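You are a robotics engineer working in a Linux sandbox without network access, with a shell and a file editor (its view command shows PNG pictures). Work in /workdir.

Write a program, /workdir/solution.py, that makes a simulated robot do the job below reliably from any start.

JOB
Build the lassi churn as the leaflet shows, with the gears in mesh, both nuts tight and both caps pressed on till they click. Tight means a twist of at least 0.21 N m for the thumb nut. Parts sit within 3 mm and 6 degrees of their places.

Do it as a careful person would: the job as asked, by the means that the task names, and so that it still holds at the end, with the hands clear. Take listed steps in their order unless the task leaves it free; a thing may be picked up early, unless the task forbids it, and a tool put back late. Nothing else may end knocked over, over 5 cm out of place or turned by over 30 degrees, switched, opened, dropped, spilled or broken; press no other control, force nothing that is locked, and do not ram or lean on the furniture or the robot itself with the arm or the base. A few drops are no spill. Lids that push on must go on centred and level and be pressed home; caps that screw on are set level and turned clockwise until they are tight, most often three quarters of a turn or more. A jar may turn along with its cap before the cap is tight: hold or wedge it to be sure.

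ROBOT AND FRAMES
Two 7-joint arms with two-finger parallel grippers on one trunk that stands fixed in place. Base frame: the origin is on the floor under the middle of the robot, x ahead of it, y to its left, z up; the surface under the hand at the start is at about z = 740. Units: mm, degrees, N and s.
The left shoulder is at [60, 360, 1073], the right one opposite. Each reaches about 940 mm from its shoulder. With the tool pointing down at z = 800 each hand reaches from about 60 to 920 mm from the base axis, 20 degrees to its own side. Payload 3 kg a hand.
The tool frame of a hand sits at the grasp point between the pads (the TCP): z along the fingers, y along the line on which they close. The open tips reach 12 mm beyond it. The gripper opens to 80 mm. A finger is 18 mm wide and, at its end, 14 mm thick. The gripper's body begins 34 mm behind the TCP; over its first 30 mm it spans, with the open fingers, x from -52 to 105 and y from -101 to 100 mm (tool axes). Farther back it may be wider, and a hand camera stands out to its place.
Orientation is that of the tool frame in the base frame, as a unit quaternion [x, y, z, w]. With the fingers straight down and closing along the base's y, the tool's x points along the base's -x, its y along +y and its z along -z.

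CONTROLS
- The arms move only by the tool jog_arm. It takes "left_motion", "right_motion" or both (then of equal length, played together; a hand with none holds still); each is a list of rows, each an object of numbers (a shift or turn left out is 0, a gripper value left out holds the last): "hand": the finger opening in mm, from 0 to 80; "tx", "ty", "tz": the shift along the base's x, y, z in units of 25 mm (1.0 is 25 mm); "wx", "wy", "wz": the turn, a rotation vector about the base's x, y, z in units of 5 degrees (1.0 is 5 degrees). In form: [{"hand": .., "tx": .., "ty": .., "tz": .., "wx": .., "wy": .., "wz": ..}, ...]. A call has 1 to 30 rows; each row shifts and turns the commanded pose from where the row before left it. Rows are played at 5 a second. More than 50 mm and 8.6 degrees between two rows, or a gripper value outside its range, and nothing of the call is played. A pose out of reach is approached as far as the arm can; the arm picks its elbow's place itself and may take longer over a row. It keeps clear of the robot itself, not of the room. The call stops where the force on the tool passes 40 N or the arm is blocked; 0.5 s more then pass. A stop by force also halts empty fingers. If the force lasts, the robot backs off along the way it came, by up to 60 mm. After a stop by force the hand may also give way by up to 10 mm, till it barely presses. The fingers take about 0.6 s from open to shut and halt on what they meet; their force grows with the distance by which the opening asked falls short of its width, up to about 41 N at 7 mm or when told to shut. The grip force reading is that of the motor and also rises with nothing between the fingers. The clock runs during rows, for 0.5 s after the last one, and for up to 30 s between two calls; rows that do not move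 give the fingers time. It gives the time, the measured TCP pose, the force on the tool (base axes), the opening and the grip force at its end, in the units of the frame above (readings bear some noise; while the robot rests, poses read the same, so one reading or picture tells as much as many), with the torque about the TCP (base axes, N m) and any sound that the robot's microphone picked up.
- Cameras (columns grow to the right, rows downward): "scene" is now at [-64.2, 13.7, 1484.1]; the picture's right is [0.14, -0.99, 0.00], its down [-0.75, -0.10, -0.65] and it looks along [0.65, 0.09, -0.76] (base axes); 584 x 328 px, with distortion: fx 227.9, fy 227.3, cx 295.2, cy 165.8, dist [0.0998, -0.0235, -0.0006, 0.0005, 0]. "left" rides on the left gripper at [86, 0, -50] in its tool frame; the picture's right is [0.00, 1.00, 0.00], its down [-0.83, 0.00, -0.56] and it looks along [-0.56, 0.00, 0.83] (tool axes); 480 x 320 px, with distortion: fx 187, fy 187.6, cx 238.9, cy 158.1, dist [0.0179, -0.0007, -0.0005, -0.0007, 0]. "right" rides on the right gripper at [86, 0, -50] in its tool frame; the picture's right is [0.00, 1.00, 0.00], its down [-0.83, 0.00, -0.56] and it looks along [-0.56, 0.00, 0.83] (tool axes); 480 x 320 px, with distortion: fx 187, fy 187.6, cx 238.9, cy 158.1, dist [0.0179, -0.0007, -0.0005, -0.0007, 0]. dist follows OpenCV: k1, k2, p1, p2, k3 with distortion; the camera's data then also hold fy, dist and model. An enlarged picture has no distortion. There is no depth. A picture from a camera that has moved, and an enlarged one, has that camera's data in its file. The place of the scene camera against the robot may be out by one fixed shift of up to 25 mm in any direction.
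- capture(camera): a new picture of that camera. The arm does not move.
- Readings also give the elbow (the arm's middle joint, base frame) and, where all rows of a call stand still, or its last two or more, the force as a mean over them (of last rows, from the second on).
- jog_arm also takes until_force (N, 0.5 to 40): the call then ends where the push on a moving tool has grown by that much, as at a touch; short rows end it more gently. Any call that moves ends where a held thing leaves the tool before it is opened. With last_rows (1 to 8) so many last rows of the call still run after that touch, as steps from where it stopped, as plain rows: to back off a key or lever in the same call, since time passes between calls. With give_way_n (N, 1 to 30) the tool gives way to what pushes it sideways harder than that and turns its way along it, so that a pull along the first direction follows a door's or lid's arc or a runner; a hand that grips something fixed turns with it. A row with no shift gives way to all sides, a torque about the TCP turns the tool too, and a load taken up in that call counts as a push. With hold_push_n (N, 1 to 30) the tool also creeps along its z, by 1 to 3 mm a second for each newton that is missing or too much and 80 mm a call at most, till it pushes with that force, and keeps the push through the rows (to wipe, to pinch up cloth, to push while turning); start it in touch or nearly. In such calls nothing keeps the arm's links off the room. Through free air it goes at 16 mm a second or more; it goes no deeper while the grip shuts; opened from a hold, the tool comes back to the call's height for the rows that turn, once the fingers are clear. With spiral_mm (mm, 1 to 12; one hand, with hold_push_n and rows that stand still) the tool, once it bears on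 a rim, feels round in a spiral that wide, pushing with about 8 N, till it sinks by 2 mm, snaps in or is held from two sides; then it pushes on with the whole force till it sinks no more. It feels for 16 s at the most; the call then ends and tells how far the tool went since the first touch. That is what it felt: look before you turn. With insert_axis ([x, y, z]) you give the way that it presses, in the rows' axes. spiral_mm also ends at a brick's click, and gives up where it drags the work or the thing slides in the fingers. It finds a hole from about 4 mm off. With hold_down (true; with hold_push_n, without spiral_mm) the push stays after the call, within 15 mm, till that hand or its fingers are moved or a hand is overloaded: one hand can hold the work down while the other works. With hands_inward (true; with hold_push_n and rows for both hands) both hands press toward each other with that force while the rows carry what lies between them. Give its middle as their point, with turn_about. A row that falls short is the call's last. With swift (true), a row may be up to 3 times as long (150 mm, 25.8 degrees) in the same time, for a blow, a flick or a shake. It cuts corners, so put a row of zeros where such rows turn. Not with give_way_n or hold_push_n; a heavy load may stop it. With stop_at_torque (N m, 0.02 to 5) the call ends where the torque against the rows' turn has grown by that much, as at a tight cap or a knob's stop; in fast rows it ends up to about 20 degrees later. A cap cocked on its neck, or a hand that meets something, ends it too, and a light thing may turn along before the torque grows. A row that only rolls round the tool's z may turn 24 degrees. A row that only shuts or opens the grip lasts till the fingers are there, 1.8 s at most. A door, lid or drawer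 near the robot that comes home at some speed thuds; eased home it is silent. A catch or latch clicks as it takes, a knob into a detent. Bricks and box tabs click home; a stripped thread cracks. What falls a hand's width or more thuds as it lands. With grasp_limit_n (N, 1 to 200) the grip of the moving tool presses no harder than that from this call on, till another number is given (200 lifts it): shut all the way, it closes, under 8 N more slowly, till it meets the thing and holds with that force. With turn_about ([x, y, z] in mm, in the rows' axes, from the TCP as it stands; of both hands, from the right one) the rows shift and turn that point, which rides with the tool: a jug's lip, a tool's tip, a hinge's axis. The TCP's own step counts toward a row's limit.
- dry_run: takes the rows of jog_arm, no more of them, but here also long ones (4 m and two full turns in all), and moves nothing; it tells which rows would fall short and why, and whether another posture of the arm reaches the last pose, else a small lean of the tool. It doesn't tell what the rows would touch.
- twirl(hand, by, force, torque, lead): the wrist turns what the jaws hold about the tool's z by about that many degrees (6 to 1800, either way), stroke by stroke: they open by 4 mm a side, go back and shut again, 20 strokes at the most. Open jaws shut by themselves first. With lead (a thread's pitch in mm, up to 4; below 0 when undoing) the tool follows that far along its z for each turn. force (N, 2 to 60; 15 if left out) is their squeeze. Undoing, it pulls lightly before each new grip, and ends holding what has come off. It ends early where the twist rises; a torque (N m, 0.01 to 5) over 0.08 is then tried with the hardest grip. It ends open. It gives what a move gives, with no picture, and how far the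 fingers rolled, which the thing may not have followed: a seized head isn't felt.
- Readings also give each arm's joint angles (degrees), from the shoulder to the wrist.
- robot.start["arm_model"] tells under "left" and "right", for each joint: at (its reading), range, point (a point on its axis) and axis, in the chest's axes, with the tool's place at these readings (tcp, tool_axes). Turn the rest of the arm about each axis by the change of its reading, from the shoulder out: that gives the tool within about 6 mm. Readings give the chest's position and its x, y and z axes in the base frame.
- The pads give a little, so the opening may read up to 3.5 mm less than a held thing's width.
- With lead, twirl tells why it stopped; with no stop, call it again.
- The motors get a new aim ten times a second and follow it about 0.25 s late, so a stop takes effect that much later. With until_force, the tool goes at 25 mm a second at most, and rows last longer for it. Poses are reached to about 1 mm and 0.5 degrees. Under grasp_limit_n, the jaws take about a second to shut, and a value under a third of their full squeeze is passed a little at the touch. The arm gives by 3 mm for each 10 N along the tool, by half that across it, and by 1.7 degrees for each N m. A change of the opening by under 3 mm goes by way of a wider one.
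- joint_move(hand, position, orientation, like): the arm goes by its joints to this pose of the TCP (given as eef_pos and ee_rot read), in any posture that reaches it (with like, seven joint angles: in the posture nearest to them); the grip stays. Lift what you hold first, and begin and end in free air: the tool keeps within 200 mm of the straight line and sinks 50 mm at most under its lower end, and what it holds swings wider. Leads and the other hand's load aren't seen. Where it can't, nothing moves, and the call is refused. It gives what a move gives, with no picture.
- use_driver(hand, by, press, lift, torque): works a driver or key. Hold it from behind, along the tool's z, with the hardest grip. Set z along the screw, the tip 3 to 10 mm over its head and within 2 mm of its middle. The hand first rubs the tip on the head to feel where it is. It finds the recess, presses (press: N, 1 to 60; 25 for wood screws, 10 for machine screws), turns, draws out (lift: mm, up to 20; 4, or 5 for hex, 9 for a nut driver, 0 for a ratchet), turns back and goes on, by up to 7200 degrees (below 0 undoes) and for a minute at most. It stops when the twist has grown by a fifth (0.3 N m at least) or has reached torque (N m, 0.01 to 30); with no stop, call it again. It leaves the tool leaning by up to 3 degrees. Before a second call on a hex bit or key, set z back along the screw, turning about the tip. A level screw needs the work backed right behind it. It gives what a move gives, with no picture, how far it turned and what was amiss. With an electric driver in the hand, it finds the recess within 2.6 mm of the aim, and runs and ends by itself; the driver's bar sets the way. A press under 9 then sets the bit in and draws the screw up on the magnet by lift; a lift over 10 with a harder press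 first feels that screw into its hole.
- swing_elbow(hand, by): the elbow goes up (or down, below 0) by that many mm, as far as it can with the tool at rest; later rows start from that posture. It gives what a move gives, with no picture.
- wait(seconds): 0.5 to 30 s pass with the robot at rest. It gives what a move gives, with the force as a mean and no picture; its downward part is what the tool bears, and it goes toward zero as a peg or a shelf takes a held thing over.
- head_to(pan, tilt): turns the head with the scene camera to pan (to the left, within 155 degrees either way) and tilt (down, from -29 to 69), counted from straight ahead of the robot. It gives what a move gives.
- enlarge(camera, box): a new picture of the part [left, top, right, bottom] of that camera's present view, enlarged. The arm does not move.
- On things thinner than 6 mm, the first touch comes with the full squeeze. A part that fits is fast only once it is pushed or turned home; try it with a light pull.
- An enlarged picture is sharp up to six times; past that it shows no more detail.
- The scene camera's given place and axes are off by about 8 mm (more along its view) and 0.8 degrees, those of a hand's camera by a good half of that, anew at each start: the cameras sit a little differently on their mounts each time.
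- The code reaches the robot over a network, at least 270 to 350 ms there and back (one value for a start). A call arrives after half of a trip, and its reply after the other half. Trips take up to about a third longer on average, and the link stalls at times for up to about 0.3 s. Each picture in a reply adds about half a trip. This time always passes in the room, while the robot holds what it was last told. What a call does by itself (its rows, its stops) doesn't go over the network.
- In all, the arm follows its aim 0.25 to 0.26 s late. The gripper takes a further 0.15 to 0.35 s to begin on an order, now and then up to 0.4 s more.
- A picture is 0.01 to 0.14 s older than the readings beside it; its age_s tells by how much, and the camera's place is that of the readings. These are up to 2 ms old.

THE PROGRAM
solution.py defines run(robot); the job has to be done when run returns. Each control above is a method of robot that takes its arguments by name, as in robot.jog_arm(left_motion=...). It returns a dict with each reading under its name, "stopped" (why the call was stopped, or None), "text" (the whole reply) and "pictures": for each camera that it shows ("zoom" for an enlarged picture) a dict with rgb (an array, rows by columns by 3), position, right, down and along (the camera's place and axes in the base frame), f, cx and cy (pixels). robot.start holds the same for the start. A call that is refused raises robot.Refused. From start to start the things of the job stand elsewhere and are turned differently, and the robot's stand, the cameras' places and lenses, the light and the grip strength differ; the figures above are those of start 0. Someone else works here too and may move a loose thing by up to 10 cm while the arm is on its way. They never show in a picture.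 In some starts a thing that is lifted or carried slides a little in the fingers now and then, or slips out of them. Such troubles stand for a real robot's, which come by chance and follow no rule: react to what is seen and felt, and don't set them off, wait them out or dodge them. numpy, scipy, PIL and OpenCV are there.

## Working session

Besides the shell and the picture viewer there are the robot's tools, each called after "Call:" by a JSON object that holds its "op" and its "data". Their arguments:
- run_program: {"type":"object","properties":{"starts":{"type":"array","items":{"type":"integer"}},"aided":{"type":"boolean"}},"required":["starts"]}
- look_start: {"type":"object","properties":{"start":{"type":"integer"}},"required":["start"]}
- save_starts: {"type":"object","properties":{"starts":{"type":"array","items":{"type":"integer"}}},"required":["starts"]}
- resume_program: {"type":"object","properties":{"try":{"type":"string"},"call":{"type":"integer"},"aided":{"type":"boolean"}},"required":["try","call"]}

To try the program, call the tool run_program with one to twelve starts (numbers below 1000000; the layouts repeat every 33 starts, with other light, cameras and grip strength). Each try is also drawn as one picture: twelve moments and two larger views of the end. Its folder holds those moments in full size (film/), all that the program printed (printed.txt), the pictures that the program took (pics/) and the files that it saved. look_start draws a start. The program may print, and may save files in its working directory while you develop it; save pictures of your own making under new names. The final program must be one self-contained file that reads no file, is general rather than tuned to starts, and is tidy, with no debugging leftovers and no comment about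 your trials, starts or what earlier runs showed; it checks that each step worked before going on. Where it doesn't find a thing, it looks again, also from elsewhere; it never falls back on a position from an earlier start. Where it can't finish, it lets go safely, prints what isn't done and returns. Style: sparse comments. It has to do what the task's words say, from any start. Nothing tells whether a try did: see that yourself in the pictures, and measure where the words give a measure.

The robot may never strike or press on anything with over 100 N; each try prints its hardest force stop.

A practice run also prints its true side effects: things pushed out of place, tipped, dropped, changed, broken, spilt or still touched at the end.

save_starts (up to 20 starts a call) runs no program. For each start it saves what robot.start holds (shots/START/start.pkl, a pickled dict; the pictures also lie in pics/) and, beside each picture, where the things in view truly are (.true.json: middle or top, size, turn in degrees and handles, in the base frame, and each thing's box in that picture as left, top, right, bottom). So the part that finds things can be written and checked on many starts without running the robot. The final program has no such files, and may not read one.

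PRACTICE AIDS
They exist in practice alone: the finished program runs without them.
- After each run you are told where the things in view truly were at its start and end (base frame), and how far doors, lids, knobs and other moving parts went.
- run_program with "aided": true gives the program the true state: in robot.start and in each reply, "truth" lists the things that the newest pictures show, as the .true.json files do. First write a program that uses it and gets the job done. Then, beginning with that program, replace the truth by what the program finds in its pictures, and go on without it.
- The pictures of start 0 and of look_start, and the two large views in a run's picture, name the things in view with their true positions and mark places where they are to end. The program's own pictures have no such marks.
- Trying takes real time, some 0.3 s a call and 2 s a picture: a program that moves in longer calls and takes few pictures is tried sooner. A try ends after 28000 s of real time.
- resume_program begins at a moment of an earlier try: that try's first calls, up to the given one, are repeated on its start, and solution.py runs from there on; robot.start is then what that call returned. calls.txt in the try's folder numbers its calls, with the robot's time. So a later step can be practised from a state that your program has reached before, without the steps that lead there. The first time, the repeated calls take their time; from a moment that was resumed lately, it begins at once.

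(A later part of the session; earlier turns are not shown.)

```bash
cd /workdir && cat src/a_geometry.py src/b_shapes.py
```

```text
"""Builds the lassi churn: finds the parts with the hand cameras and fits them in the leaflet's order."""
from collections import namedtuple
from contextlib import suppress
from functools import cached_property, lru_cache
from itertools import product

import cv2
import numpy as np
from scipy.optimize import least_squares
from scipy.spatial.transform import Rotation

TABLE = 740.0
UP = np.array([0.0, 0.0, 1.0])


class Trouble(Exception):
    """A step did not go as it should."""


class Hitch(Trouble):
    """A trouble that leaves the part in the hand."""


class Slip(Trouble):
    """The part has left the fingers."""


class Loss(Trouble):
    """A trouble that trying again will not mend."""


# ---------------------------------------------------------------- poses

def turn(vector):
    return cv2.Rodrigues(np.radians(np.asarray(vector, float)))[0]


def turn_of(R):
    return Rotation.from_matrix(R[:3, :3]).as_rotvec(degrees=True)


def pose(position=(0, 0, 0), rotation=(0, 0, 0)):
    T = np.eye(4)
    T[:3, :3] = rotation if np.ndim(rotation) == 2 else turn(rotation)
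    T[:3, 3] = position
    return T


def upright(position, yaw=0.0):
    return pose(position, (0, 0, yaw))


def inverse(T):
    return pose(-T[:3, 3] @ T[:3, :3], T[:3, :3].T)


def carry(T, points):
    return np.asarray(points, float) @ T[:3, :3].T + T[:3, 3]


def shifted(T, by):
    return pose(T[:3, 3] + by, T[:3, :3])


def at_height(T, z):
    return shifted(T, (z - T[2, 3]) * UP)


def slid_to(T, z):
    """The pose moved to a height, along its own axis if that is near upright."""
    axis = T[:3, 2] if tilt_of(T) < 8 else UP
    return shifted(T, (z - T[2, 3]) / axis[2] * axis)


def yaw_of(T):
    return np.degrees(np.arctan2(T[1, 0], T[0, 0]))


def tilt_of(T):
    return np.degrees(np.arccos(np.clip(T[2, 2], -1, 1)))


def lean_of(tool):
    return 180 - tilt_of(tool)


def heading(yaw):
    return np.array([np.cos(np.radians(yaw)), np.sin(np.radians(yaw)), 0.0])


def bearing(vector):
    return np.degrees(np.arctan2(vector[1], vector[0]))


def wrap(angle, period=360):
    return (angle + period / 2) % period - period / 2


def length(vectors):
    return np.linalg.norm(vectors, axis=-1)


def unit(vectors):
    return vectors / np.maximum(length(vectors), 1e-9)[..., None]


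def swing(a, b):
    """The shortest rotation that takes direction a to direction b."""
    axis = np.cross(a, b)
    return turn(unit(axis) * np.degrees(np.arctan2(length(axis), np.dot(a, b))))


def grid(*axes):
    return np.stack(np.meshgrid(*axes, indexing="ij"), -1).reshape(-1, len(axes))


def circle(radius, count, start=0.0):
    angles = np.radians(start + np.arange(count) * 360 / count)
    return radius * np.c_[np.cos(angles), np.sin(angles)]


def spins(yaws):
    return [(0, 0, yaw) for yaw in yaws]


def shifts(step):
    return [pose((x, y, 0)) for x, y in np.r_[circle(step, 5), circle(2 * step, 8)]]


# ---------------------------------------------------------------- shapes

class Shape:
    """Edge samples (point, tangent, the two face normals, weight as a crease) and convex solids."""

    def __init__(self, edges=(), solids=()):
        self.edges = np.array(edges, float).reshape(-1, 13)
        self.solids = list(solids)

    def __add__(self, other):
        return Shape(np.r_[self.edges, other.edges], self.solids + other.solids)

    def placed(self, T):
        edges = self.edges.copy()
        edges[:, :12] = (edges[:, :12].reshape(-1, 3) @ T[:3, :3].T).reshape(-1, 12)
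        edges[:, :3] += T[:3, 3]
        back = np.linalg.inv(T)
        return Shape(edges, [planes @ back for planes in self.solids])

    def repeated(self, count, start=0.0):
        copies = (self.placed(upright((0, 0, 0), start + 360 * k / count)) for k in range(count))
        return sum(copies, Shape())

    def blank(self):
        return Shape((), self.solids)

    @cached_property
    def cloud(self):
        points = self.edges[:, :3]
        return points[np.unique(np.round(points / [4, 4, 1]), axis=0, return_index=True)[1]]

    def above(self, height):
        return Shape(self.edges[self.edges[:, 2] > height], self.solids)

    def hides(self, eye, points):
        hidden = np.zeros(len(points), bool)
        for planes in self.solids:
            near = planes[:, :3] @ eye + planes[:, 3]
            slope = (points - eye) @ planes[:, :3].T + 1e-9
            cut = -near / slope
            enters = np.where(slope < 0, cut, 0).max(1, initial=0)
            leaves = np.where(slope > 0, cut, 1).min(1, initial=1)
            hidden |= enters < leaves
        return hidden

    def outline(self, eye, cover=None):
        """Points, tangents and weights of the edges that show from the eye."""
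        sight = eye - self.edges[:, :3]
        first = (self.edges[:, 6:9] * sight).sum(1) > 0
        second = (self.edges[:, 9:12] * sight).sum(1) > 0
        weight = np.where(first != second, 1.0, first * self.edges[:, 12])
        edges, weight = self.edges[weight > 0], weight[weight > 0]
        shown = ~self.hides(eye, edges[:, :3])
        if cover is not None:
            shown &= ~cover.hides(eye, edges[:, :3])
        return edges[shown, :3], edges[shown, 3:6], weight[shown]


def solid(corners, low, high, inset=0.15):
    corners = np.asarray(corners, float)
    side = unit(np.roll(corners, -1, 0) - corners)
    normals = np.c_[side[:, 1], -side[:, 0]]
    walls = np.c_[normals, np.zeros(len(corners)), inset - (normals * corners).sum(1)]
    return Shape((), [np.r_[walls, [[0, 0, 1, inset - high], [0, 0, -1, inset + low]]]])


def rectangle(x0, x1, y0, y1):
    return [(x0, y0), (x1, y0), (x1, y1), (x0, y1)]


def line(a, b, first, second, crease, spacing):
    a, b = np.array(a, float), np.array(b, float)
    count = max(1, round(length(b - a) / spacing))
    return [np.r_[a + (b - a) * (k + 0.5) / count, unit(b - a), first, second, crease] for k in range(count)]


def prism(corners, low, high, spacing=2.0, crease=0.4):
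    corners = np.asarray(corners, float)
    body = solid(corners, low, high)
    normals = body.solids[0][:len(corners), :3]
    edges = []
    for k, (a, b) in enumerate(zip(corners, np.roll(corners, -1, 0))):
        edges += line([*a, low], [*b, low], normals[k], -UP, crease, spacing)
        edges += line([*a, high], [*b, high], normals[k], UP, crease, spacing)
        edges += line([*a, low], [*a, high], normals[k], normals[k - 1], crease, spacing)
    return Shape(edges) + body


def lathe(profile, count=40, spacing=2.0, crease=0.4):
    """The edges of a turned surface; the profile (radius, height) runs up the outside, then inward."""
    profile = np.array(profile, float)
    slope = unit(np.diff(profile, axis=0))
    edges = []

    def normal(k, angle):
        return heading(angle) * slope[k, 1] - UP * slope[k, 0]

    for angle in np.arange(count) * 360 / count:
        points = profile[:, :1] * heading(angle) + profile[:, 1:] * UP
        for k in range(len(slope)):
            if k:
                edges.append(np.r_[points[k], heading(angle + 90), normal(k - 1, angle), normal(k, angle), crease])
            if profile[k + 1, 1] - profile[k, 1] > 2.5:
                sides = normal(k, angle - 180 / count), normal(k, angle + 180 / count)
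                edges += line(points[k], points[k + 1], *sides, 0, spacing)
    return Shape(edges)


def drum(radius, low, high, bevel=0.6, **style):
    body = solid(circle(radius, 20), low, high, 0.15 + bevel / 2)
    if not bevel:
        return lathe([(0, low), (radius, low), (radius, high), (0, high)], **style) + body
    inner = radius - bevel
    return lathe([(0, low), (inner, low), (radius, low + bevel), (radius, high - bevel), (inner, high), (0, high)],
                 **{"crease": 0.2, **style}) + body


def contour(corners, z, spacing=1.5, crease=0.6):
    """An outline on a face that looks up, such as the mouth of a bore."""
    edges = []
    for a, b in zip(corners, np.roll(corners, -1, 0)):
        edges += line([*a, z], [*b, z], UP, UP, crease, spacing)
    return Shape(edges)


def hexagon(across_flats):
    return circle(across_flats / np.sqrt(3), 6, 30)


def mouth(radius, z, crease=0.6):
    return contour(circle(radius * 1.008, 24), z, 10, crease)


def underside(shape):
    return shape.placed(pose(rotation=(180, 0, 0)))


def bore(radius, height, crease=0.6):
    return mouth(radius, height, crease) + underside(mouth(radius, 0, crease))


def keyway(height):
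    return contour(hexagon(11.5), height) + underside(contour(hexagon(11.5), 0))


def tooth(root, waist, tip):
    return prism([(root, -2), (waist, -2.1), (tip, -0.7), (tip, 0.7), (waist, 2.1), (root, 2)], 0, 9.4, 3)


def open_pads():
    strokes = [((8.8, 1.5, 9.66), (8.8, 8, 9.66)), ((8.8, 9.55, -5), (8.8, 9.55, 8)),
               ((8.8, 14.43, -4), (8.8, 14.43, 8)), ((7, 8.1, -6), (-7, 8.1, -6)),
               ((-7.76, 1, -6), (-7.76, 7.5, -6)), ((8.8, 10, -5.88), (8.8, 13.5, -5.88)),
               ((-5, -0.14, -6), (-7.7, -0.14, -6))]
    pad = Shape([edge for a, b in strokes for edge in line(a, b, (1, 0, -1), (1, 0, -1), 1, 0.7)])
    pad = pad.placed(pose((0, 40, 0)))
    return pad + pad.placed(np.diag([1.0, -1, 1, 1]))


@lru_cache(None)
def fingers(opening):
    tip = solid(rectangle(-9.6, 9.6, -0.6, 16), -8, 12.8)
    shank = solid(rectangle(-11, 11, 8, 27), -36, -6)
    return (tip + shank).placed(pose((0, opening / 2, 0))).repeated(2)


BOARD, ROD_SPAN, ROD_TOP, AXLE_SPAN, HANDLE_SPAN = 22.0, 110.0, 162.0, 51.0, 24.4
ROD = drum(4, BOARD, ROD_TOP, 1.0, count=20, spacing=6)
RING = lathe([(55.65, BOARD), (55.65, 27.6), (52.73, 27.6), (50.7, 24.5)], 90, 9, 0.8)
HOLDER = drum(25, -4, 17.5, 0, count=48, spacing=4, crease=0.2)
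FLANGE = contour(circle(7.8, 48), 22, 10, 1.0) + solid(circle(4.8, 12), 22, 149)
SHAFT_TIP = lathe([(3, 149), (3, 157.3), (1.6, 159), (0, 159)], 24, 1.0) + solid(circle(3, 12), 149, 158)
SHAFT_BAR = prism(hexagon(8), 22, 149, 3.0, 0.6) + SHAFT_TIP
POT_WALL = solid(rectangle(48.1, 49, -9.9, 9.9), 0, 87.8).repeated(16)
CAP = (lathe([(0, 0), (8.95, 0), (8.95, 11.8), (0, 14.5)], crease=0.3) + solid(circle(8.8, 20), 0, 11)
       + underside(mouth(3.5, 0, 1.0)))
SOCKET = mouth(9, 23, 1.0) + mouth(6, 23, 1.0) + POT_WALL
AXLE = drum(5, 14, 41, count=20) + drum(3, 41, 50, 1.2, count=24)
HANDLE = (lathe([(4.9, 9.6), (4.9, 22), (8.9, 27.2), (8.9, 49.5), (5.8, 53.8), (0, 53.8)], crease=0.2)
          + solid(circle(4.7, 12), 9.6, 27) + solid(circle(8.6, 20), 27, 50))
SHAPES = {
    "base": prism(rectangle(-134.8, 134.8, -67.3, 67.3), 0, 19.5, 6, 0.1) + RING + ROD.placed(pose((ROD_SPAN, 0, 0))).repeated(2),
    "pot": lathe([(50, 6), (50, 88), (48, 88), (48, 6)], 90, 8, 1.0) + POT_WALL,
    "shaft": (drum(3, 0, 19, count=16) + drum(7.8, 19, 22, 0, count=48, crease=1.0)
              + drum(4.3, 22, 149, 0, count=16, spacing=4, crease=0) + SHAFT_TIP),
    "wheel": drum(11, 0, 18, 0) + keyway(18) + prism(rectangle(9, 33.8, -1.8, 1.8), 0.4, 8.6).repeated(6),
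    "spacer": drum(10, 0, 12) + bore(6.1, 12, 0.3),
    "lid": drum(54, 0, 9, 0, count=90, crease=0.8) + drum(15, 9, 22) + mouth(7.2, 22, 0.2),
    "pillar": drum(14, 0, 112, spacing=4) + bore(6, 112, 0.3),
    "bridge": (prism(rectangle(-128, 128, -18, 18), 0, 14, 4) + mouth(9, 14, 1.0)
               + mouth(4.8, 14, 1.0).placed(pose((ROD_SPAN, 0, 0))).repeated(2) + AXLE.placed(pose((AXLE_SPAN, 0, 0)))),
    "nut": drum(14, 4, 15) + drum(9, 0, 4) + bore(5.1, 15),
    "bush": drum(11.5, 11, 19) + drum(8.5, 0, 11) + bore(6, 19, 0.3),
    "collar": drum(12, 0, 8) + bore(6, 8, 0.3),
    "pinion": drum(11.15, 0, 19.9, 0) + keyway(19.9) + tooth(10, 14.2, 17.5).repeated(10),
    "crank": (drum(32.3, 0, 9.6, 0, count=24) + drum(11, 9.6, 19.8, 0) + mouth(6.6, 19.8)
              + tooth(31.5, 35.5, 38.5).repeated(24, 7.5) + HANDLE.placed(pose((HANDLE_SPAN, 0, 0)))),
    "blue cap": CAP,
    "red cap": CAP,
}


class Mark:
    """The top of a pin or the mouth of a hollow, at a height in its owner's shape and at a level in the churn."""

    def __init__(self, owner, shape, height, level):
        self.owner, self.shape, self.level = owner, shape.placed(pose(-height * UP)), level


MARKS = {
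    "ring": Mark("base", RING, 27.6, 27.6),
    "socket": Mark("pot", SOCKET, 23, 45),
    "rim": Mark("pot", SHAPES["pot"].above(80), 88, 110),
    "shaft": Mark("shaft", SHAFT_BAR.above(120), 159, 185),
    "rod": Mark("base", ROD.above(140), ROD_TOP, ROD_TOP),
    "hole": Mark("bridge", mouth(9, 14, 1.0), 14, 148),
    "axle": Mark("bridge", AXLE.above(25), 50, 184),
}
PINS = {0: "shaft", AXLE_SPAN: "axle", ROD_SPAN: "rod"}
```

```bash
cd /workdir && cat src/c_vision.py src/d_chart.py
```

```text
# ---------------------------------------------------------------- fitting shapes to pictures

MOUNT = pose((86.5, 0, -50.4), turn((0, -34.18, 0)) @ turn((0, 0, 90)))


def sample(image, pixels):
    flat = np.ascontiguousarray(pixels, np.float32).reshape(-1, pixels.shape[-2], 2)
    return cv2.remap(image, flat, None, cv2.INTER_LINEAR).reshape(pixels.shape[:-1] + image.shape[2:])


def blur(image, sigma):
    return cv2.GaussianBlur(image, (0, 0), sigma)


class View:
    """An enlarged picture of a hand camera, with the poses of the tool and the camera."""

    def __init__(self, picture, mount, opening):
        self.rgb = picture["rgb"]
        self.f, self.centre = picture["f"], np.array([picture["cx"], picture["cy"]])
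        self.size = np.array(self.rgb.shape[1::-1])
        axes = Rotation.from_matrix(np.c_[picture["right"], picture["down"], picture["along"]]).as_matrix()
        self.tool = pose(picture["position"], axes) @ inverse(MOUNT)
        self.camera = self.tool @ mount
        self.fingers = fingers(round(opening)).placed(self.tool)
        self.tensors = {}

    def pixels(self, local):
        return self.f * local[..., :2] / np.maximum(local[..., 2:], 1.0) + self.centre

    def project(self, points):
        return self.pixels(carry(inverse(self.camera), points))

    def contains(self, pixels, margin=4):
        return ((pixels > margin) & (pixels < self.size - 1 - margin)).all(-1)

    def tensor(self, sigma):
        """Colour gradient tensor in units of the picture's grain, with shadow edges played down."""
        if sigma not in self.tensors:
            image = blur(self.rgb.astype(np.float32), sigma)
            around = blur(image, 2 * sigma + 2) + 8
            level = length(around)[..., None]
            hue = around / level
            gx, gy = ((g - 0.6 * hue * (g * hue).sum(2, keepdims=True)) / np.sqrt(level)
                      for g in np.gradient(image, axis=(1, 0)))
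            xx, yy, xy = (gx * gx).sum(2), (gy * gy).sum(2), (gx * gy).sum(2)
            grain = 4 * np.median(xx + yy) + (0.03 / sigma) ** 2
            self.tensors[sigma] = (np.dstack([xx + yy, xx - yy, 2 * xy]) / grain).astype(np.float32)
        return self.tensors[sigma]


class Trace:
    """The edges of a shape as one view should show them."""

    def __init__(self, view, shape, to_camera, cover=None):
        points, tangents, weight = shape.outline(inverse(to_camera)[:3, 3], cover)
        pixels = view.pixels(carry(to_camera, points))
        along = view.pixels(carry(to_camera, points + 0.1 * tangents)) - pixels
        self.scale = view.f / np.median(carry(to_camera, shape.edges[:, :3])[:, 2])
        keep = view.contains(pixels)
        self.view, self.points, self.pixels = view, points[keep], pixels[keep]
        self.weight = (weight * np.minimum(10 * length(along) / self.scale, 1))[keep]
        self.normals = unit(along[keep])[:, ::-1] * [1, -1]
        nx, ny = self.normals.T
        self.double = np.c_[nx * nx - ny * ny, 2 * nx * ny]

    def agreement(self, pixels, sigma):
        """How well the picture's edges run along the trace when it is drawn at these pixels."""
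        t = sample(self.view.tensor(sigma), pixels)
        return (t[..., 1:] * self.double).sum(-1) / (t[..., 0] + 1) @ self.weight

    def snap(self, reach):
        """The offset to the nearest strong edge across each sample, and the trust in it."""
        steps = np.arange(-reach - 1, reach + 1.01, 0.5)
        t = sample(self.view.tensor(1.2), self.pixels[:, None] + steps[:, None] * self.normals[:, None])
        across = np.sqrt(np.maximum((t[..., 1:] * self.double[:, None]).sum(-1), 0))
        left, middle, right = across[:, :-2], across[:, 1:-1], across[:, 2:]
        merit = np.sqrt(middle) * np.exp(-(steps[1:-1] / reach) ** 2) * ((middle > left) & (middle >= right))
        best = np.arange(len(merit)), merit.argmax(1)
        a, b, c = left[best], middle[best], right[best]
        offset = steps[1:-1][best[1]] + np.clip(0.25 * (c - a) / (2 * b - a - c + 1e-6), -0.5, 0.5)
        return offset, (merit[best] > 0) * b * b / (t[:, 1:-1, 0][best] + 1)


def settle(shots, place, spread, x=None, reaches=(1.6, 1.0, 0.6, 0.4, 0.4)):
    """Adjusts x until the shapes, put before their cameras by place(x), lie on the pictures' edges."""
    spread = np.asarray(spread, float)
    x = np.zeros(len(spread)) if x is None else np.array(x, float)
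    free = np.flatnonzero(spread)
    support = 0.0
    for reach in reaches:
        now = place(x)
        nudged = [place(x + 0.01 * np.eye(len(x))[k]) for k in free]
        normal, pull = np.diag(spread[free] ** -2), -x[free] / spread[free] ** 2
        found = total = 0.0
        for k, (view, shape, cover) in enumerate(shots):
            trace = Trace(view, shape, now[k], cover)
            if len(trace.points) < 8:
                continue
            window = max(reach * trace.scale, 2.0 + reach)
            offset, trust = trace.snap(window)
            moved = np.array([view.pixels(carry(T[k], trace.points)) for T in nudged]) - trace.pixels
            slope = (moved * trace.normals).sum(-1).T / 0.01
            weight = 0.15 * trace.weight * trust / (1 + (2.5 * offset / window) ** 2)
            normal += slope.T * weight @ slope
            pull += slope.T * weight @ offset
            found += trace.weight @ (trust * (abs(offset) < 0.7 * window))
            total += trace.weight.sum()
        x[free] += np.linalg.solve(normal, pull)
        support = found / max(total, 15)
    return x, support


def locate(views, shape, guess, spread, sweep=(0, 0, 0), turns=((0, 0, 0),), frame=None, cover=None, step=1.0):
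    """The pose of a shape near a guess, and the share of its edges that the pictures bear out.

    The shifts within sweep and the given turns are tried first, in the axes of frame and about its origin.
    """
    frame = pose(guess[:3, 3]) if frame is None else frame
    local = inverse(frame) @ guess
    to_cameras = [inverse(view.camera) @ frame for view in views]
    covers = [view.fingers + (cover or Shape()) for view in views]
    offsets = grid(*(np.linspace(-s, s, 2 * round(s / step) + 1) for s in sweep))

    def place(x):
        return [T @ pose(x[:3], x[3:]) @ local for T in to_cameras]

    def shots(x):
        back = inverse(frame @ pose(x[:3], x[3:]) @ local)
        return [(view, shape, hidden.placed(back)) for view, hidden in zip(views, covers)]

    tries = []
    for rotation in turns:
        x = np.r_[0, 0, 0, rotation]
        score, total = np.zeros(len(offsets)), 1e-6
        for (view, _, hidden), T, to_camera in zip(shots(x), place(x), to_cameras):
            trace = Trace(view, shape, T, hidden)
            if len(trace.points) >= 8:
                pixels = view.pixels(carry(T, trace.points) + (offsets @ to_camera[:3, :3].T)[:, None])
                score += trace.agreement(pixels, 1.2 * max(1, round(trace.scale * step / 3.5)))
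                total += trace.weight.sum()
        tries.append((score.max() / total, np.r_[offsets[score.argmax()], rotation]))
    tries.sort(key=lambda entry: -entry[0])
    x, support = max((settle(shots(x), place, spread, x) for _, x in tries[:2]), key=lambda entry: entry[1])
    return frame @ pose(x[:3], x[3:]) @ local, support


def axle_forward(view, T):
    """The bridge's pose, turned end for end if the axle shows on its other half."""
    ways = sorted((T, T @ upright((0, 0, 0), 180)), key=lambda way: way[:2, 0] @ (way - view.tool)[:2, 3])
    near, far = (locate([view], AXLE, way @ pose((AXLE_SPAN, 0, 0)), [1, 1, 1, 0, 0, 0], (1, 1, 0))[1] for way in ways)
    return ways[0] if near > max(far, 0.27) else ways[1]


def fit_mount(mount, pad_views, ring_views, place):
    """The camera's pose on the hand and the place of the base's ring that suit all views, and their support."""
    pads, first = open_pads(), inverse(MOUNT) @ mount
    rings = [locate([view], RING, pose(place), [9, 9, 3, 0, 0, 0], (12, 12, 0))[0] for view in ring_views]
    seen = [inverse(mount)] * 2 + [inverse(view.camera) @ ring for view, ring in zip(ring_views, rings)]
    points = [(0, -45, 0), (0, 45, 0)] + [(0, 0, BOARD)] * len(rings)

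    def before_camera(x):
        back = inverse(MOUNT @ pose(x[:3], x[3:6]))
        return [back] * 2 + [back @ inverse(view.tool) @ pose(place + x[6:]) for view in ring_views]

    def misfit(x):
        rays = [unit(carry(a, point)) - unit(carry(b, point)) for a, b, point in zip(before_camera(x), seen, points)]
        return np.r_[1000 * np.ravel(rays), x / spread]

    spread = np.array([8, 8, 8, 0.4, 0.4, 0.4, 8, 8, 1.5])
    x = least_squares(misfit, np.r_[first[:3, 3], turn_of(first), 0, 0, 0]).x
    shots = [(view, pads, None) for view in pad_views]
    shots += [(view, RING, view.fingers.placed(pose(-place))) for view in ring_views]
    x, support = settle(shots, before_camera, spread, x, (1.0, 0.8, 0.5, 0.4, 0.4))
    return MOUNT @ pose(x[:3], x[3:6]), place + x[6:], support


# ---------------------------------------------------------------- finding parts on the table

def tint(rgb):
    """Redness, blueness and brightness on a log scale."""
    red, green, blue = np.moveaxis(np.log(np.asarray(rgb, np.float32) + 10), -1, 0)
    return np.stack([red - green, blue - green, (red + green + blue) / 3], -1)


class Look:
    """A part from above: how far it spreads, and its upper face's height, circles, and tint within a band."""

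    def __init__(self, spread, height, circles, band, colour):
        self.spread, self.height, self.circles, self.band, self.colour = spread, height, circles, band, np.array(colour)

    def mismatch(self, colour):
        error = length((colour - self.colour) * [1, 1, 0.3])
        return 0.5 * (error / (0.1 + 0.4 * length(self.colour[:2]))) ** 2


LOOKS = {
    "base": Look(150, 27, (52.7, 55.6), (10, 45), (0.22, -0.07, -0.4)),
    "pot": Look(50, 88, (49,), (0, 45), (-0.11, 0.19, -0.46)),
    "lid": Look(54, 9, (54,), (25, 50), (-0.13, 0.23, 0.28)),
    "crank": Look(39, 19, (5.5, 11), (7, 28), (0.72, 0.1, -0.68)),
    "red cap": Look(9, 12, (9,), (0, 7), (0.68, 0.13, -0.5)),
    "wheel": Look(34, 19, (5, 11), (6, 10), (0.49, -0.24, -0.31)),
    "pinion": Look(18, 19, (5, 11), (6, 13), (-0.34, 0.48, -0.55)),
    "bridge": Look(128, 14, (9,), (11, 16), (0.23, -0.1, -0.44)),
    "pillar": Look(14, 112, (5, 14), (7, 13), (0.24, -0.13, -0.53)),
    "nut": Look(14, 14, (4.5, 14), (6, 13), (0.08, -0.5, -0.21)),
    "bush": Look(12, 19, (5, 11.3), (6, 10), (-0.12, 0.21, 0.31)),
    "spacer": Look(10, 12, (5, 10), (5, 9), (-0.48, -0.13, -0.46)),
    "blue cap": Look(9, 12, (9,), (0, 7), (-0.43, 0.57, -0.41)),
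    "collar": Look(12, 9, (5.5, 12), (6, 11), (-0.07, 0.16, -0.69)),
    "shaft": Look(25, 23, (8, 25), (10, 23), (0.04, -0.1, -0.06)),
}
# The tilts at which a part can lie once it has fallen over.
STANCES = {"shaft": (92, 101), "wheel": (90, 157, 180), "spacer": (90,), "pillar": (90,), "nut": (90, 180),
           "collar": (90,), "bush": (75, 90, 180), "pinion": (90, 118, 180), "blue cap": (90, 180), "red cap": (90, 180)}
# The widths of a leaflet and of this workplace, which runs from the table's left edge to the neighbour's things.
LEAFLET, WORKPLACE = 420.0, 920.0
BOARDS = {"base": (135, 67.5), "bridge": (128, 18)}


class Chart:
    """The table from above, merged from several views for one height at a time, leaving out some point clouds."""

    STEP, CORNER, SIZE = 1.5, np.array([150.0, -650.0]), (600, 940)

    def __init__(self, views, without=()):
        self.views, self.without, self.layers = views, without, {}
        rows, columns = np.indices(self.SIZE[::-1])
        self.places = (self.CORNER + self.STEP * np.dstack([columns, rows])).astype(np.float32)
        self.woods = [np.median(tint(rgb[weight > 0.3][::7]), 0) for rgb, weight in self.flattened(0)]

    def flattened(self, height):
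        plane = np.array([[self.STEP, 0, self.CORNER[0]], [0, self.STEP, self.CORNER[1]],
                          [0, 0, TABLE + height], [0, 0, 1]])
        for view in self.views:
            lens = np.array([[view.f, 0, view.centre[0]], [0, view.f, view.centre[1]], [0, 0, 1]])
            frame = np.pad(np.ones(view.size[::-1] - 4, np.float32), 2)
            for cloud in self.without:
                cv2.fillConvexPoly(frame, cv2.convexHull(view.project(cloud).astype(np.int32)), 0)
            frame = cv2.erode(frame, np.ones((7, 7)))
            flat = cv2.warpPerspective(np.dstack([view.rgb, frame]), lens @ inverse(view.camera)[:3] @ plane,
                                       self.SIZE, flags=cv2.WARP_INVERSE_MAP | cv2.INTER_LINEAR)
            eye = view.camera[:3, 3].astype(np.float32)
            slant = np.hypot(*np.moveaxis(self.places - eye[:2], -1, 0)) / (eye[2] - TABLE - height)
            yield flat[..., :3], (flat[..., 3] * np.clip(1.5 - slant, 0, 0.7)).astype(np.float32)

    def layer(self, height):
        """The tint against the table's, and the edge direction as a doubled angle."""
        if height not in self.layers:
            total = np.zeros((*self.SIZE[::-1], 6), np.float32)
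            for wood, (rgb, weight) in zip(self.woods, self.flattened(height)):
                x, y, w, h = cv2.boundingRect((weight > 0).astype(np.uint8))
                if min(w, h) > 2:
                    part = np.s_[y:y + h, x:x + w]
                    colour = tint(rgb[part]) - wood
                    gy, gx = np.gradient(blur(colour, 0.8), axis=(0, 1))
                    xx, yy, xy = (np.einsum("ijk,ijk->ij", a, b) for a, b in ((gx, gx), (gy, gy), (gx, gy)))
                    power = xx + yy + 0.025 ** 2
                    features = np.dstack([colour, (xx - yy) / power, 2 * xy / power, np.ones_like(power)])
                    total[part] += weight[part][..., None] * features
            self.layers[height] = total[..., :5] / np.maximum(total[..., 5:], 0.5)
        return self.layers[height]

    def kernel_places(self, radius):
        half = int(radius / self.STEP) + 2
        rows, columns = np.indices((2 * half + 1,) * 2) - half
        return self.STEP * (columns + 1j * rows)

    def roundness(self, height, radii):
        """How well edges follow these circles around each place."""
        offset = self.kernel_places(max(radii))
        rings = sum(np.maximum(0, 1 - abs(abs(offset) - radius) / self.STEP) for radius in radii)
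        kernel = rings / rings.sum() * np.exp(2j * np.angle(offset))
        layer = self.layer(height)
        return cv2.filter2D(layer[..., 3], -1, kernel.real) + cv2.filter2D(layer[..., 4], -1, kernel.imag)

    def around(self, image, inner, outer):
        radius = abs(self.kernel_places(outer))
        band = (radius >= inner) & (radius <= outer)
        return cv2.filter2D(image, -1, band / band.sum())

    def likeness(self, look):
        colour = self.layer(look.height)[..., :3]
        if look.height > 100:
            colour = (colour + self.layer(14)[..., :3]) / 2
        crowded = self.around(length(colour[..., :2]), look.spread + 6, look.spread + 16) * (look.height < 30)
        return self.roundness(look.height, look.circles) - look.mismatch(self.around(colour, *look.band)) - 1.5 * crowded

    def streaks(self, half_length, half_width):
        """How well edges run along a bar through each place, at the turn that suits best."""
        layer, offset, best = self.layer(12), self.kernel_places(half_length), 0
        for along in np.exp(1j * np.radians(np.arange(0, 180, 4))):
            bar = (abs((offset / along).real) < half_length) & (abs((offset / along).imag) < half_width)
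            edges = layer[..., 3:] @ np.float32([-(along ** 2).real, -(along ** 2).imag])
            best = np.maximum(best, cv2.filter2D(edges, -1, bar / bar.sum()))
        return best

    def hints(self, kind):
        """How much each place looks like a part of this kind, whichever way up it lies."""
        look, fallen = LOOKS[kind], 0
        if kind == "shaft":
            fallen = self.streaks(80, 7)
        elif kind in STANCES:
            match = np.exp(-2 * look.mismatch(self.layer(12)[..., :3]))
            fallen = blur(match, max(look.spread, look.height / 2) / 2.2 / self.STEP)
        return np.maximum(self.likeness(look), 2 * fallen)

    def peaks(self, merit, count, apart):
        """The best values of an image of the table, with their places."""
        for _ in range(count):
            place = self.places[np.unravel_index(merit.argmax(), merit.shape)]
            yield merit.max(), place
            merit = np.where(length(self.places - place) < apart, -9, merit)

    def board_sides(self, centre, half_length, half_width):
        """How well edges run along the sides of a board, at each degree of its turn."""
        sides = grid(np.linspace(-half_length, half_length, 60), (-half_width, half_width)) @ [1, 1j]
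        turns = np.exp(1j * np.radians(np.arange(180.0)))[:, None]
        points = (complex(*(centre - self.CORNER)) + turns * sides) / self.STEP
        seen = sample(blur(self.layer(14)[..., 3:].copy(), 1), np.dstack([points.real, points.imag])) @ [1, 1j]
        return -(seen / turns ** 2).real.mean(1)

    def find(self, kind, allowed):
        """The pose of the likeliest part of this kind among the allowed places."""
        options = []
        for merit, centre in self.peaks(np.where(allowed, self.likeness(LOOKS[kind]), -9), 5 if kind in BOARDS else 1, 20):
            sides = self.board_sides(centre, *BOARDS[kind]) if kind in BOARDS else np.zeros(1)
            options.append((merit + sides.max(), upright((*centre, TABLE + 4 * (kind == "shaft")), sides.argmax())))
        return max(options, key=lambda option: option[0])[1]

    def brink(self):
        """The y of the table's left edge."""
        profile = np.median(self.layer(0)[:, 130:430, 2], 1)
        ys = self.places[3:-3, 0, 1]
        return float(ys[np.argmax((profile[:-6] - profile[6:]) * (ys > 250))])

    def leaflets(self):
        """The middles of the pale front edges of the two leaflets that stand behind the parts."""
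        colour, span = self.layer(4), round(LEAFLET / self.STEP)
        strip = cv2.blur(np.clip((colour[..., 1] - colour[..., 0]) / 0.3, 0, 1) * (colour[..., 2] > -0.6), (5, 1))
        step = cv2.blur(np.pad(strip - np.roll(strip, 6, 1) - 0.2, ((span, span), (0, 0))), (1, span))
        places = self.CORNER + self.STEP * (np.dstack(np.indices(step.shape)[::-1]) - [0, span])
        step[places[..., 0] < 650] = -1
        edges = []
        while len(edges) < 2 and step.max() > 0.03:
            edges.append(places[np.unravel_index(step.argmax(), step.shape)])
            apart = abs(places - edges[-1])
            step[(apart[..., 0] > 60) | (apart[..., 1] < LEAFLET)] = -1
        return [(max(x for x, _ in edges), y) for _, y in edges]
```

```bash
cd /workdir && cat src/e_arm.py
```

```text
# ---------------------------------------------------------------- arms

DOWN = np.diag([-1.0, 1.0, -1.0])
PALM, HAND, WRIST, FOREARM, UPPER_ARM = 34.0, 207.0, 88.0, 393.0, 327.0
FOLDED, REACH = 235.0, 713.0
# The forearm as balls: how far each lies back from the wrist joint, and how far toward the chest's middle.
FOREARM_BALLS = np.array([(back, inward * (1 - back / 500)) for back in range(0, 251, 36) for inward in (0, 28, 56, 84)])


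def tool_at(position, yaw, lean=0.0):
    return pose(position, turn((0, 0, yaw)) @ turn((0, -lean, 0)) @ DOWN)


@lru_cache(None)
def hand_boxes(gap):
    """One half of the hand: pad, finger, body, its thick middle, plug, camera and wrist."""
    return np.array([[(-9.5, gap, -7), (9.5, gap + 15, 12)], [(-11, gap + 6, -PALM), (11, gap + 27, -7)],
                     [(-20, 0, -100), (20, 103, -PALM)], [(-32, 0, -100), (32, 75, -PALM)],
                     [(-53, 0, -80), (0, 17, -43)], [(0, 0, -100), (112, 15, -46)], [(-50, 0, -260), (50, 92, -100)]])


def clearance(tool, opening, cloud):
    """The least distance from the hand to a cloud of points; below zero where they overlap."""
    local = carry(inverse(tool), cloud)
    local[:, 1] = abs(local[:, 1])
    local = local[(abs(local[:, 0] - 30) < 110) & (local[:, 1] < 130) & (local[:, 2] < 40)]
    boxes = hand_boxes(round(opening) / 2)
    outside = np.maximum(boxes[:, :1] - local, local - boxes[:, 1:])
    return (length(np.maximum(outside, 0)) + np.minimum(outside.max(-1), 0)).min(initial=30)


def tip_depth(lean):
    """How far the fingertips reach below the tool's origin."""
    return 12 * np.cos(np.radians(lean)) + 8 * abs(np.sin(np.radians(lean)))


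def hand_bottom(tool):
    return carry(tool, [(112, 0, -46), (-53, 0, -43), (-32, 0, -PALM)])[:, 2].min()


class Arm:
    def __init__(self, robot, side):
        self.robot, self.side = robot, side
        self.sign = 1 if side == "left" else -1
        self.shoulder = np.add(robot.start["chest position"], robot.start["arm_model"][side]["point"][1])
        self.rest = tool_at(self.shoulder + [270, 200 * self.sign, 10], 20 * self.sign)
        self.mount, self.pad_views, self.missed = MOUNT, [], []
        self.load, self.held, self.width = None, None, 0.0
        self.read(robot.start)
        self.aim = self.pose

    def read(self, reply):
        self.stop, self.heard = reply.get("stopped") or "", reply.get("heard") or ""
        self.pose = pose(reply[self.side + "_eef_pos"], Rotation.from_quat(reply[self.side + "_ee_rot"]).as_matrix())
        self.force = np.array(reply[self.side + "_ft_force"])
        self.opening = reply[self.side + "_opening"]
        self.joints = np.array(reply[self.side + "_joint angles"])

    def resting(self):
        return length((self.aim - self.rest)[:3, 3]) < 30

    def split(self, T):
        """Position, tilt and yaw, the yaw counted the way round that the wrist can turn."""
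        tilt = swing(-UP, T[:3, 2])
        middle = bearing(T[:3, 3] - self.shoulder) - 45 * self.sign
        return np.r_[T[:3, 3], turn_of(tilt)[:2], middle + wrap(yaw_of(tilt.T @ T[:3, :3] @ DOWN) - middle)]

    def twist(self, T):
        return self.split(T)[5] - bearing(T[:3, 3] - self.shoulder) + 45 * self.sign

    def crossing(self, point, limit):
        """By how many degrees past the limit the arm has to reach across the chest."""
        return max(-self.sign * bearing(point - self.shoulder) - limit, 0)

    def wrist(self, T):
        """The way from the shoulder to the wrist joint."""
        flange = T[:3, 3] - HAND * T[:3, 2] - self.shoulder
        return flange - WRIST * unit(flange - T[:3, 2] * (flange @ T[:3, 2]))

    def stretch(self, T):
        return length(self.wrist(T))

    def forearm_clearance(self, T, cloud):
        wrist, span = self.wrist(T), self.stretch(T)
        bend = np.arccos(min((span ** 2 + FOREARM ** 2 - UPPER_ARM ** 2) / (2 * span * FOREARM), 1))
        back = turn((np.degrees(bend) + 12) * heading(bearing(wrist) + 90)) @ unit(-wrist)
        axle = unit(np.cross(back, T[:3, 2]))
        balls = T[:3, 3] - HAND * T[:3, 2] + WRIST * np.cross(T[:3, 2], axle) + FOREARM_BALLS @ [back, self.sign * axle]
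        cloud = cloud[cloud[:, 2] > balls[:, 2].min() - 90]
        return length(cloud - balls[:, None]).min(initial=90) - 56

    def strain(self, T):
        """Zero for an easy pose, growing toward the limits of reach and wrist, and infinite past them."""
        stretch, twist = self.stretch(T), abs(self.twist(T))
        if not FOLDED < stretch < REACH or twist > 156:
            return np.inf
        backward = T[:3, 2] @ heading(bearing(self.shoulder - T[:3, 3]))
        misses = sum(length((T - missed)[:2, 3]) < 70 and abs(T - missed)[:3, :3].max() < 0.4 for missed in self.missed)
        return (max(stretch - 660, 290 - stretch, 0) / 5 + 3 * max(stretch - 705, 0) + (twist / 60) ** 2
                + 150 * max(backward - stretch / 900, 0) + 8 * self.crossing(T[:3, 3], 70) + 50 * misses)

    def within_reach(self, T):
        for _ in range(150):
            if FOLDED <= self.stretch(T) <= REACH:
                break
            T = shifted(T, np.sign(self.stretch(T) - FOLDED) * 3 * heading(bearing(self.shoulder - T[:3, 3])))
        return T

    def path(self, *goals, speed=200.0, count=None):
        """Poses a row apart that lead through the goals, easing in and out of each leg."""
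        poses, start = [], self.split(self.aim)
        start[5] += 360 * round((self.sign * (self.joints[6] + 45) - self.twist(self.aim)) / 360)
        for goal in goals:
            leg = self.split(goal) - start
            rows = max(5 * length(leg[:3]) / speed, length(leg[3:]) / 7.5, 1e-3)
            if count or speed > 60 and rows > 1:
                pace = np.r_[0.5, np.ones(count - 2 if count else int(np.ceil(rows - 0.9))), 0.4]
            else:
                pace = np.ones(int(np.ceil(rows)))
            for x in start + np.cumsum(pace)[:, None] / pace.sum() * leg:
                poses.append(pose(x[:3], turn((*x[3:5], 0)) @ turn((0, 0, x[5])) @ DOWN))
            start = start + leg
        return poses

    def rows(self, poses, opening=None):
        rows = []
        for a, b in zip([self.aim] + poses, poses):
            steps = np.r_[(b - a)[:3, 3] / 25, turn_of(b[:3, :3] @ a[:3, :3].T) / 5]
            rows.append(dict(zip(("tx", "ty", "tz", "wx", "wy", "wz"), steps.tolist())))
            if opening is not None:
                rows[-1]["hand"] = float(np.clip(opening, 0, 80))
        return {self.side + "_motion": rows}

    def follow(self, poses, opening=None, **options):
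        """Plays the poses; true if nothing stopped the hand."""
        for first in range(0, len(poses), 30):
            leg = poses[first:first + 30]
            self.read(self.robot.jog_arm(**self.rows(leg, opening), **options))
            stopped = self.stop or length((leg[-1] - self.pose)[:3, 3]) > 15
            if "on the row's line" in self.stop:
                way = np.concatenate([np.linspace(a, b, 30) for a, b in zip([self.aim] + leg, leg)])
                reached = way[length((way - self.pose)[:, :3, 3]).argmin()]
                self.aim = pose(reached[:3, 3], turn_of(reached))
            else:
                if stopped: note('   stop:', self.stop, 'short', (leg[-1] - self.pose)[:3, 3], 'F', self.force, self.joints)  #D
                self.aim = self.pose if stopped else leg[-1]
            self.mind_load()
            if stopped:
                return False
        return True

    def mind_load(self):
        part = self.load
        if not part:
            return
        if self.opening < 1.3:
            self.load = part.pose = None
            raise Slip(f"the {part.kind} slipped out of the fingers")
        part.pose = self.aim @ self.held
        if self.opening < 6.2 < self.width:
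            self.held = shifted(self.held, (8 - carry(self.held, part.shape.cloud)[:, 2].min()) * UP)
            self.width = self.opening
            raise Hitch(f"the {part.kind} has slid down to its tip")

    def move(self, *goals, speed=200.0, opening=None, **options):
        return self.follow(self.path(*goals, speed=speed), opening, **options)

    def grip(self, opening, **options):
        self.follow([self.aim], opening, **options)

    def work(self, control, **options):
        self.read(getattr(self.robot, control)(hand=self.side, **options))
        self.aim = self.pose

    def winding(self):
        return max(abs(self.joints[2]), abs(self.joints[4]) - 2 * lean_of(self.aim))

    def unwind(self):
        """Brings the elbow back over the line from shoulder to hand."""
        like = self.joints * [0, 1, 0, 1, 0, 1, 0]
        like[0] = -self.sign * bearing(self.wrist(self.aim))
        like[6] = self.sign * self.twist(self.aim) - 45
        note('unwind', self.side, self.joints)  #D
        with suppress(self.robot.Refused):
            self.work("joint_move", position=self.aim[:3, 3].tolist(), like=like.tolist(),
                      orientation=Rotation.from_matrix(self.aim[:3, :3]).as_quat().tolist())
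        note('unwound', self.joints)  #D

    def picture(self, box):
        reply = self.robot.enlarge(camera=self.side, box=[int(edge) for edge in box])
        view = View(reply["pictures"]["zoom"], self.mount, self.opening)
        log_view(self, view, reply)  #D
        if length(self.force[:2]) < 3:
            error = inverse(self.aim) @ view.tool
            self.aim = self.aim @ pose(0.4 * error[:3, 3], 0.4 * turn_of(error))
        return view

    def look(self, points, margin):
        """An enlarged picture of the points with a margin in mm around them."""
        local = carry(inverse(self.aim @ self.mount), np.reshape(points, (-1, 3)))
        local = (local[:, None] + margin * np.r_[np.eye(3), -np.eye(3)]).reshape(-1, 3)
        size = np.array([480, 320])
        pixels = np.clip(187.3 * local[:, :2] / np.maximum(local[:, 2:], 5) + [239, 158], 0, size)
        half = size * max((np.ptp(pixels, axis=0) / size).max(), 1 / 6) / 2
        middle = np.clip((pixels.min(0) + pixels.max(0)) / 2, half, size - half)
        return self.picture(np.r_[middle - half, middle + half])


def move_both(arms, goals, opening=None):
    count = max(len(arm.path(goal)) for arm, goal in zip(arms, goals)) + 1
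    paths = [arm.path(goal, count=count) for arm, goal in zip(arms, goals)]
    for first in range(0, count, 30):
        left, right = (arm.rows(poses[first:first + 30], opening) for arm, poses in zip(arms, paths))
        reply = arms[0].robot.jog_arm(**left, **right)
        for arm, poses in zip(arms, paths):
            arm.read(reply)
            arm.aim = arm.pose if reply["stopped"] else poses[:first + 30][-1]
        if reply["stopped"]:
            raise Trouble("the arms were stopped: " + reply["stopped"])
```

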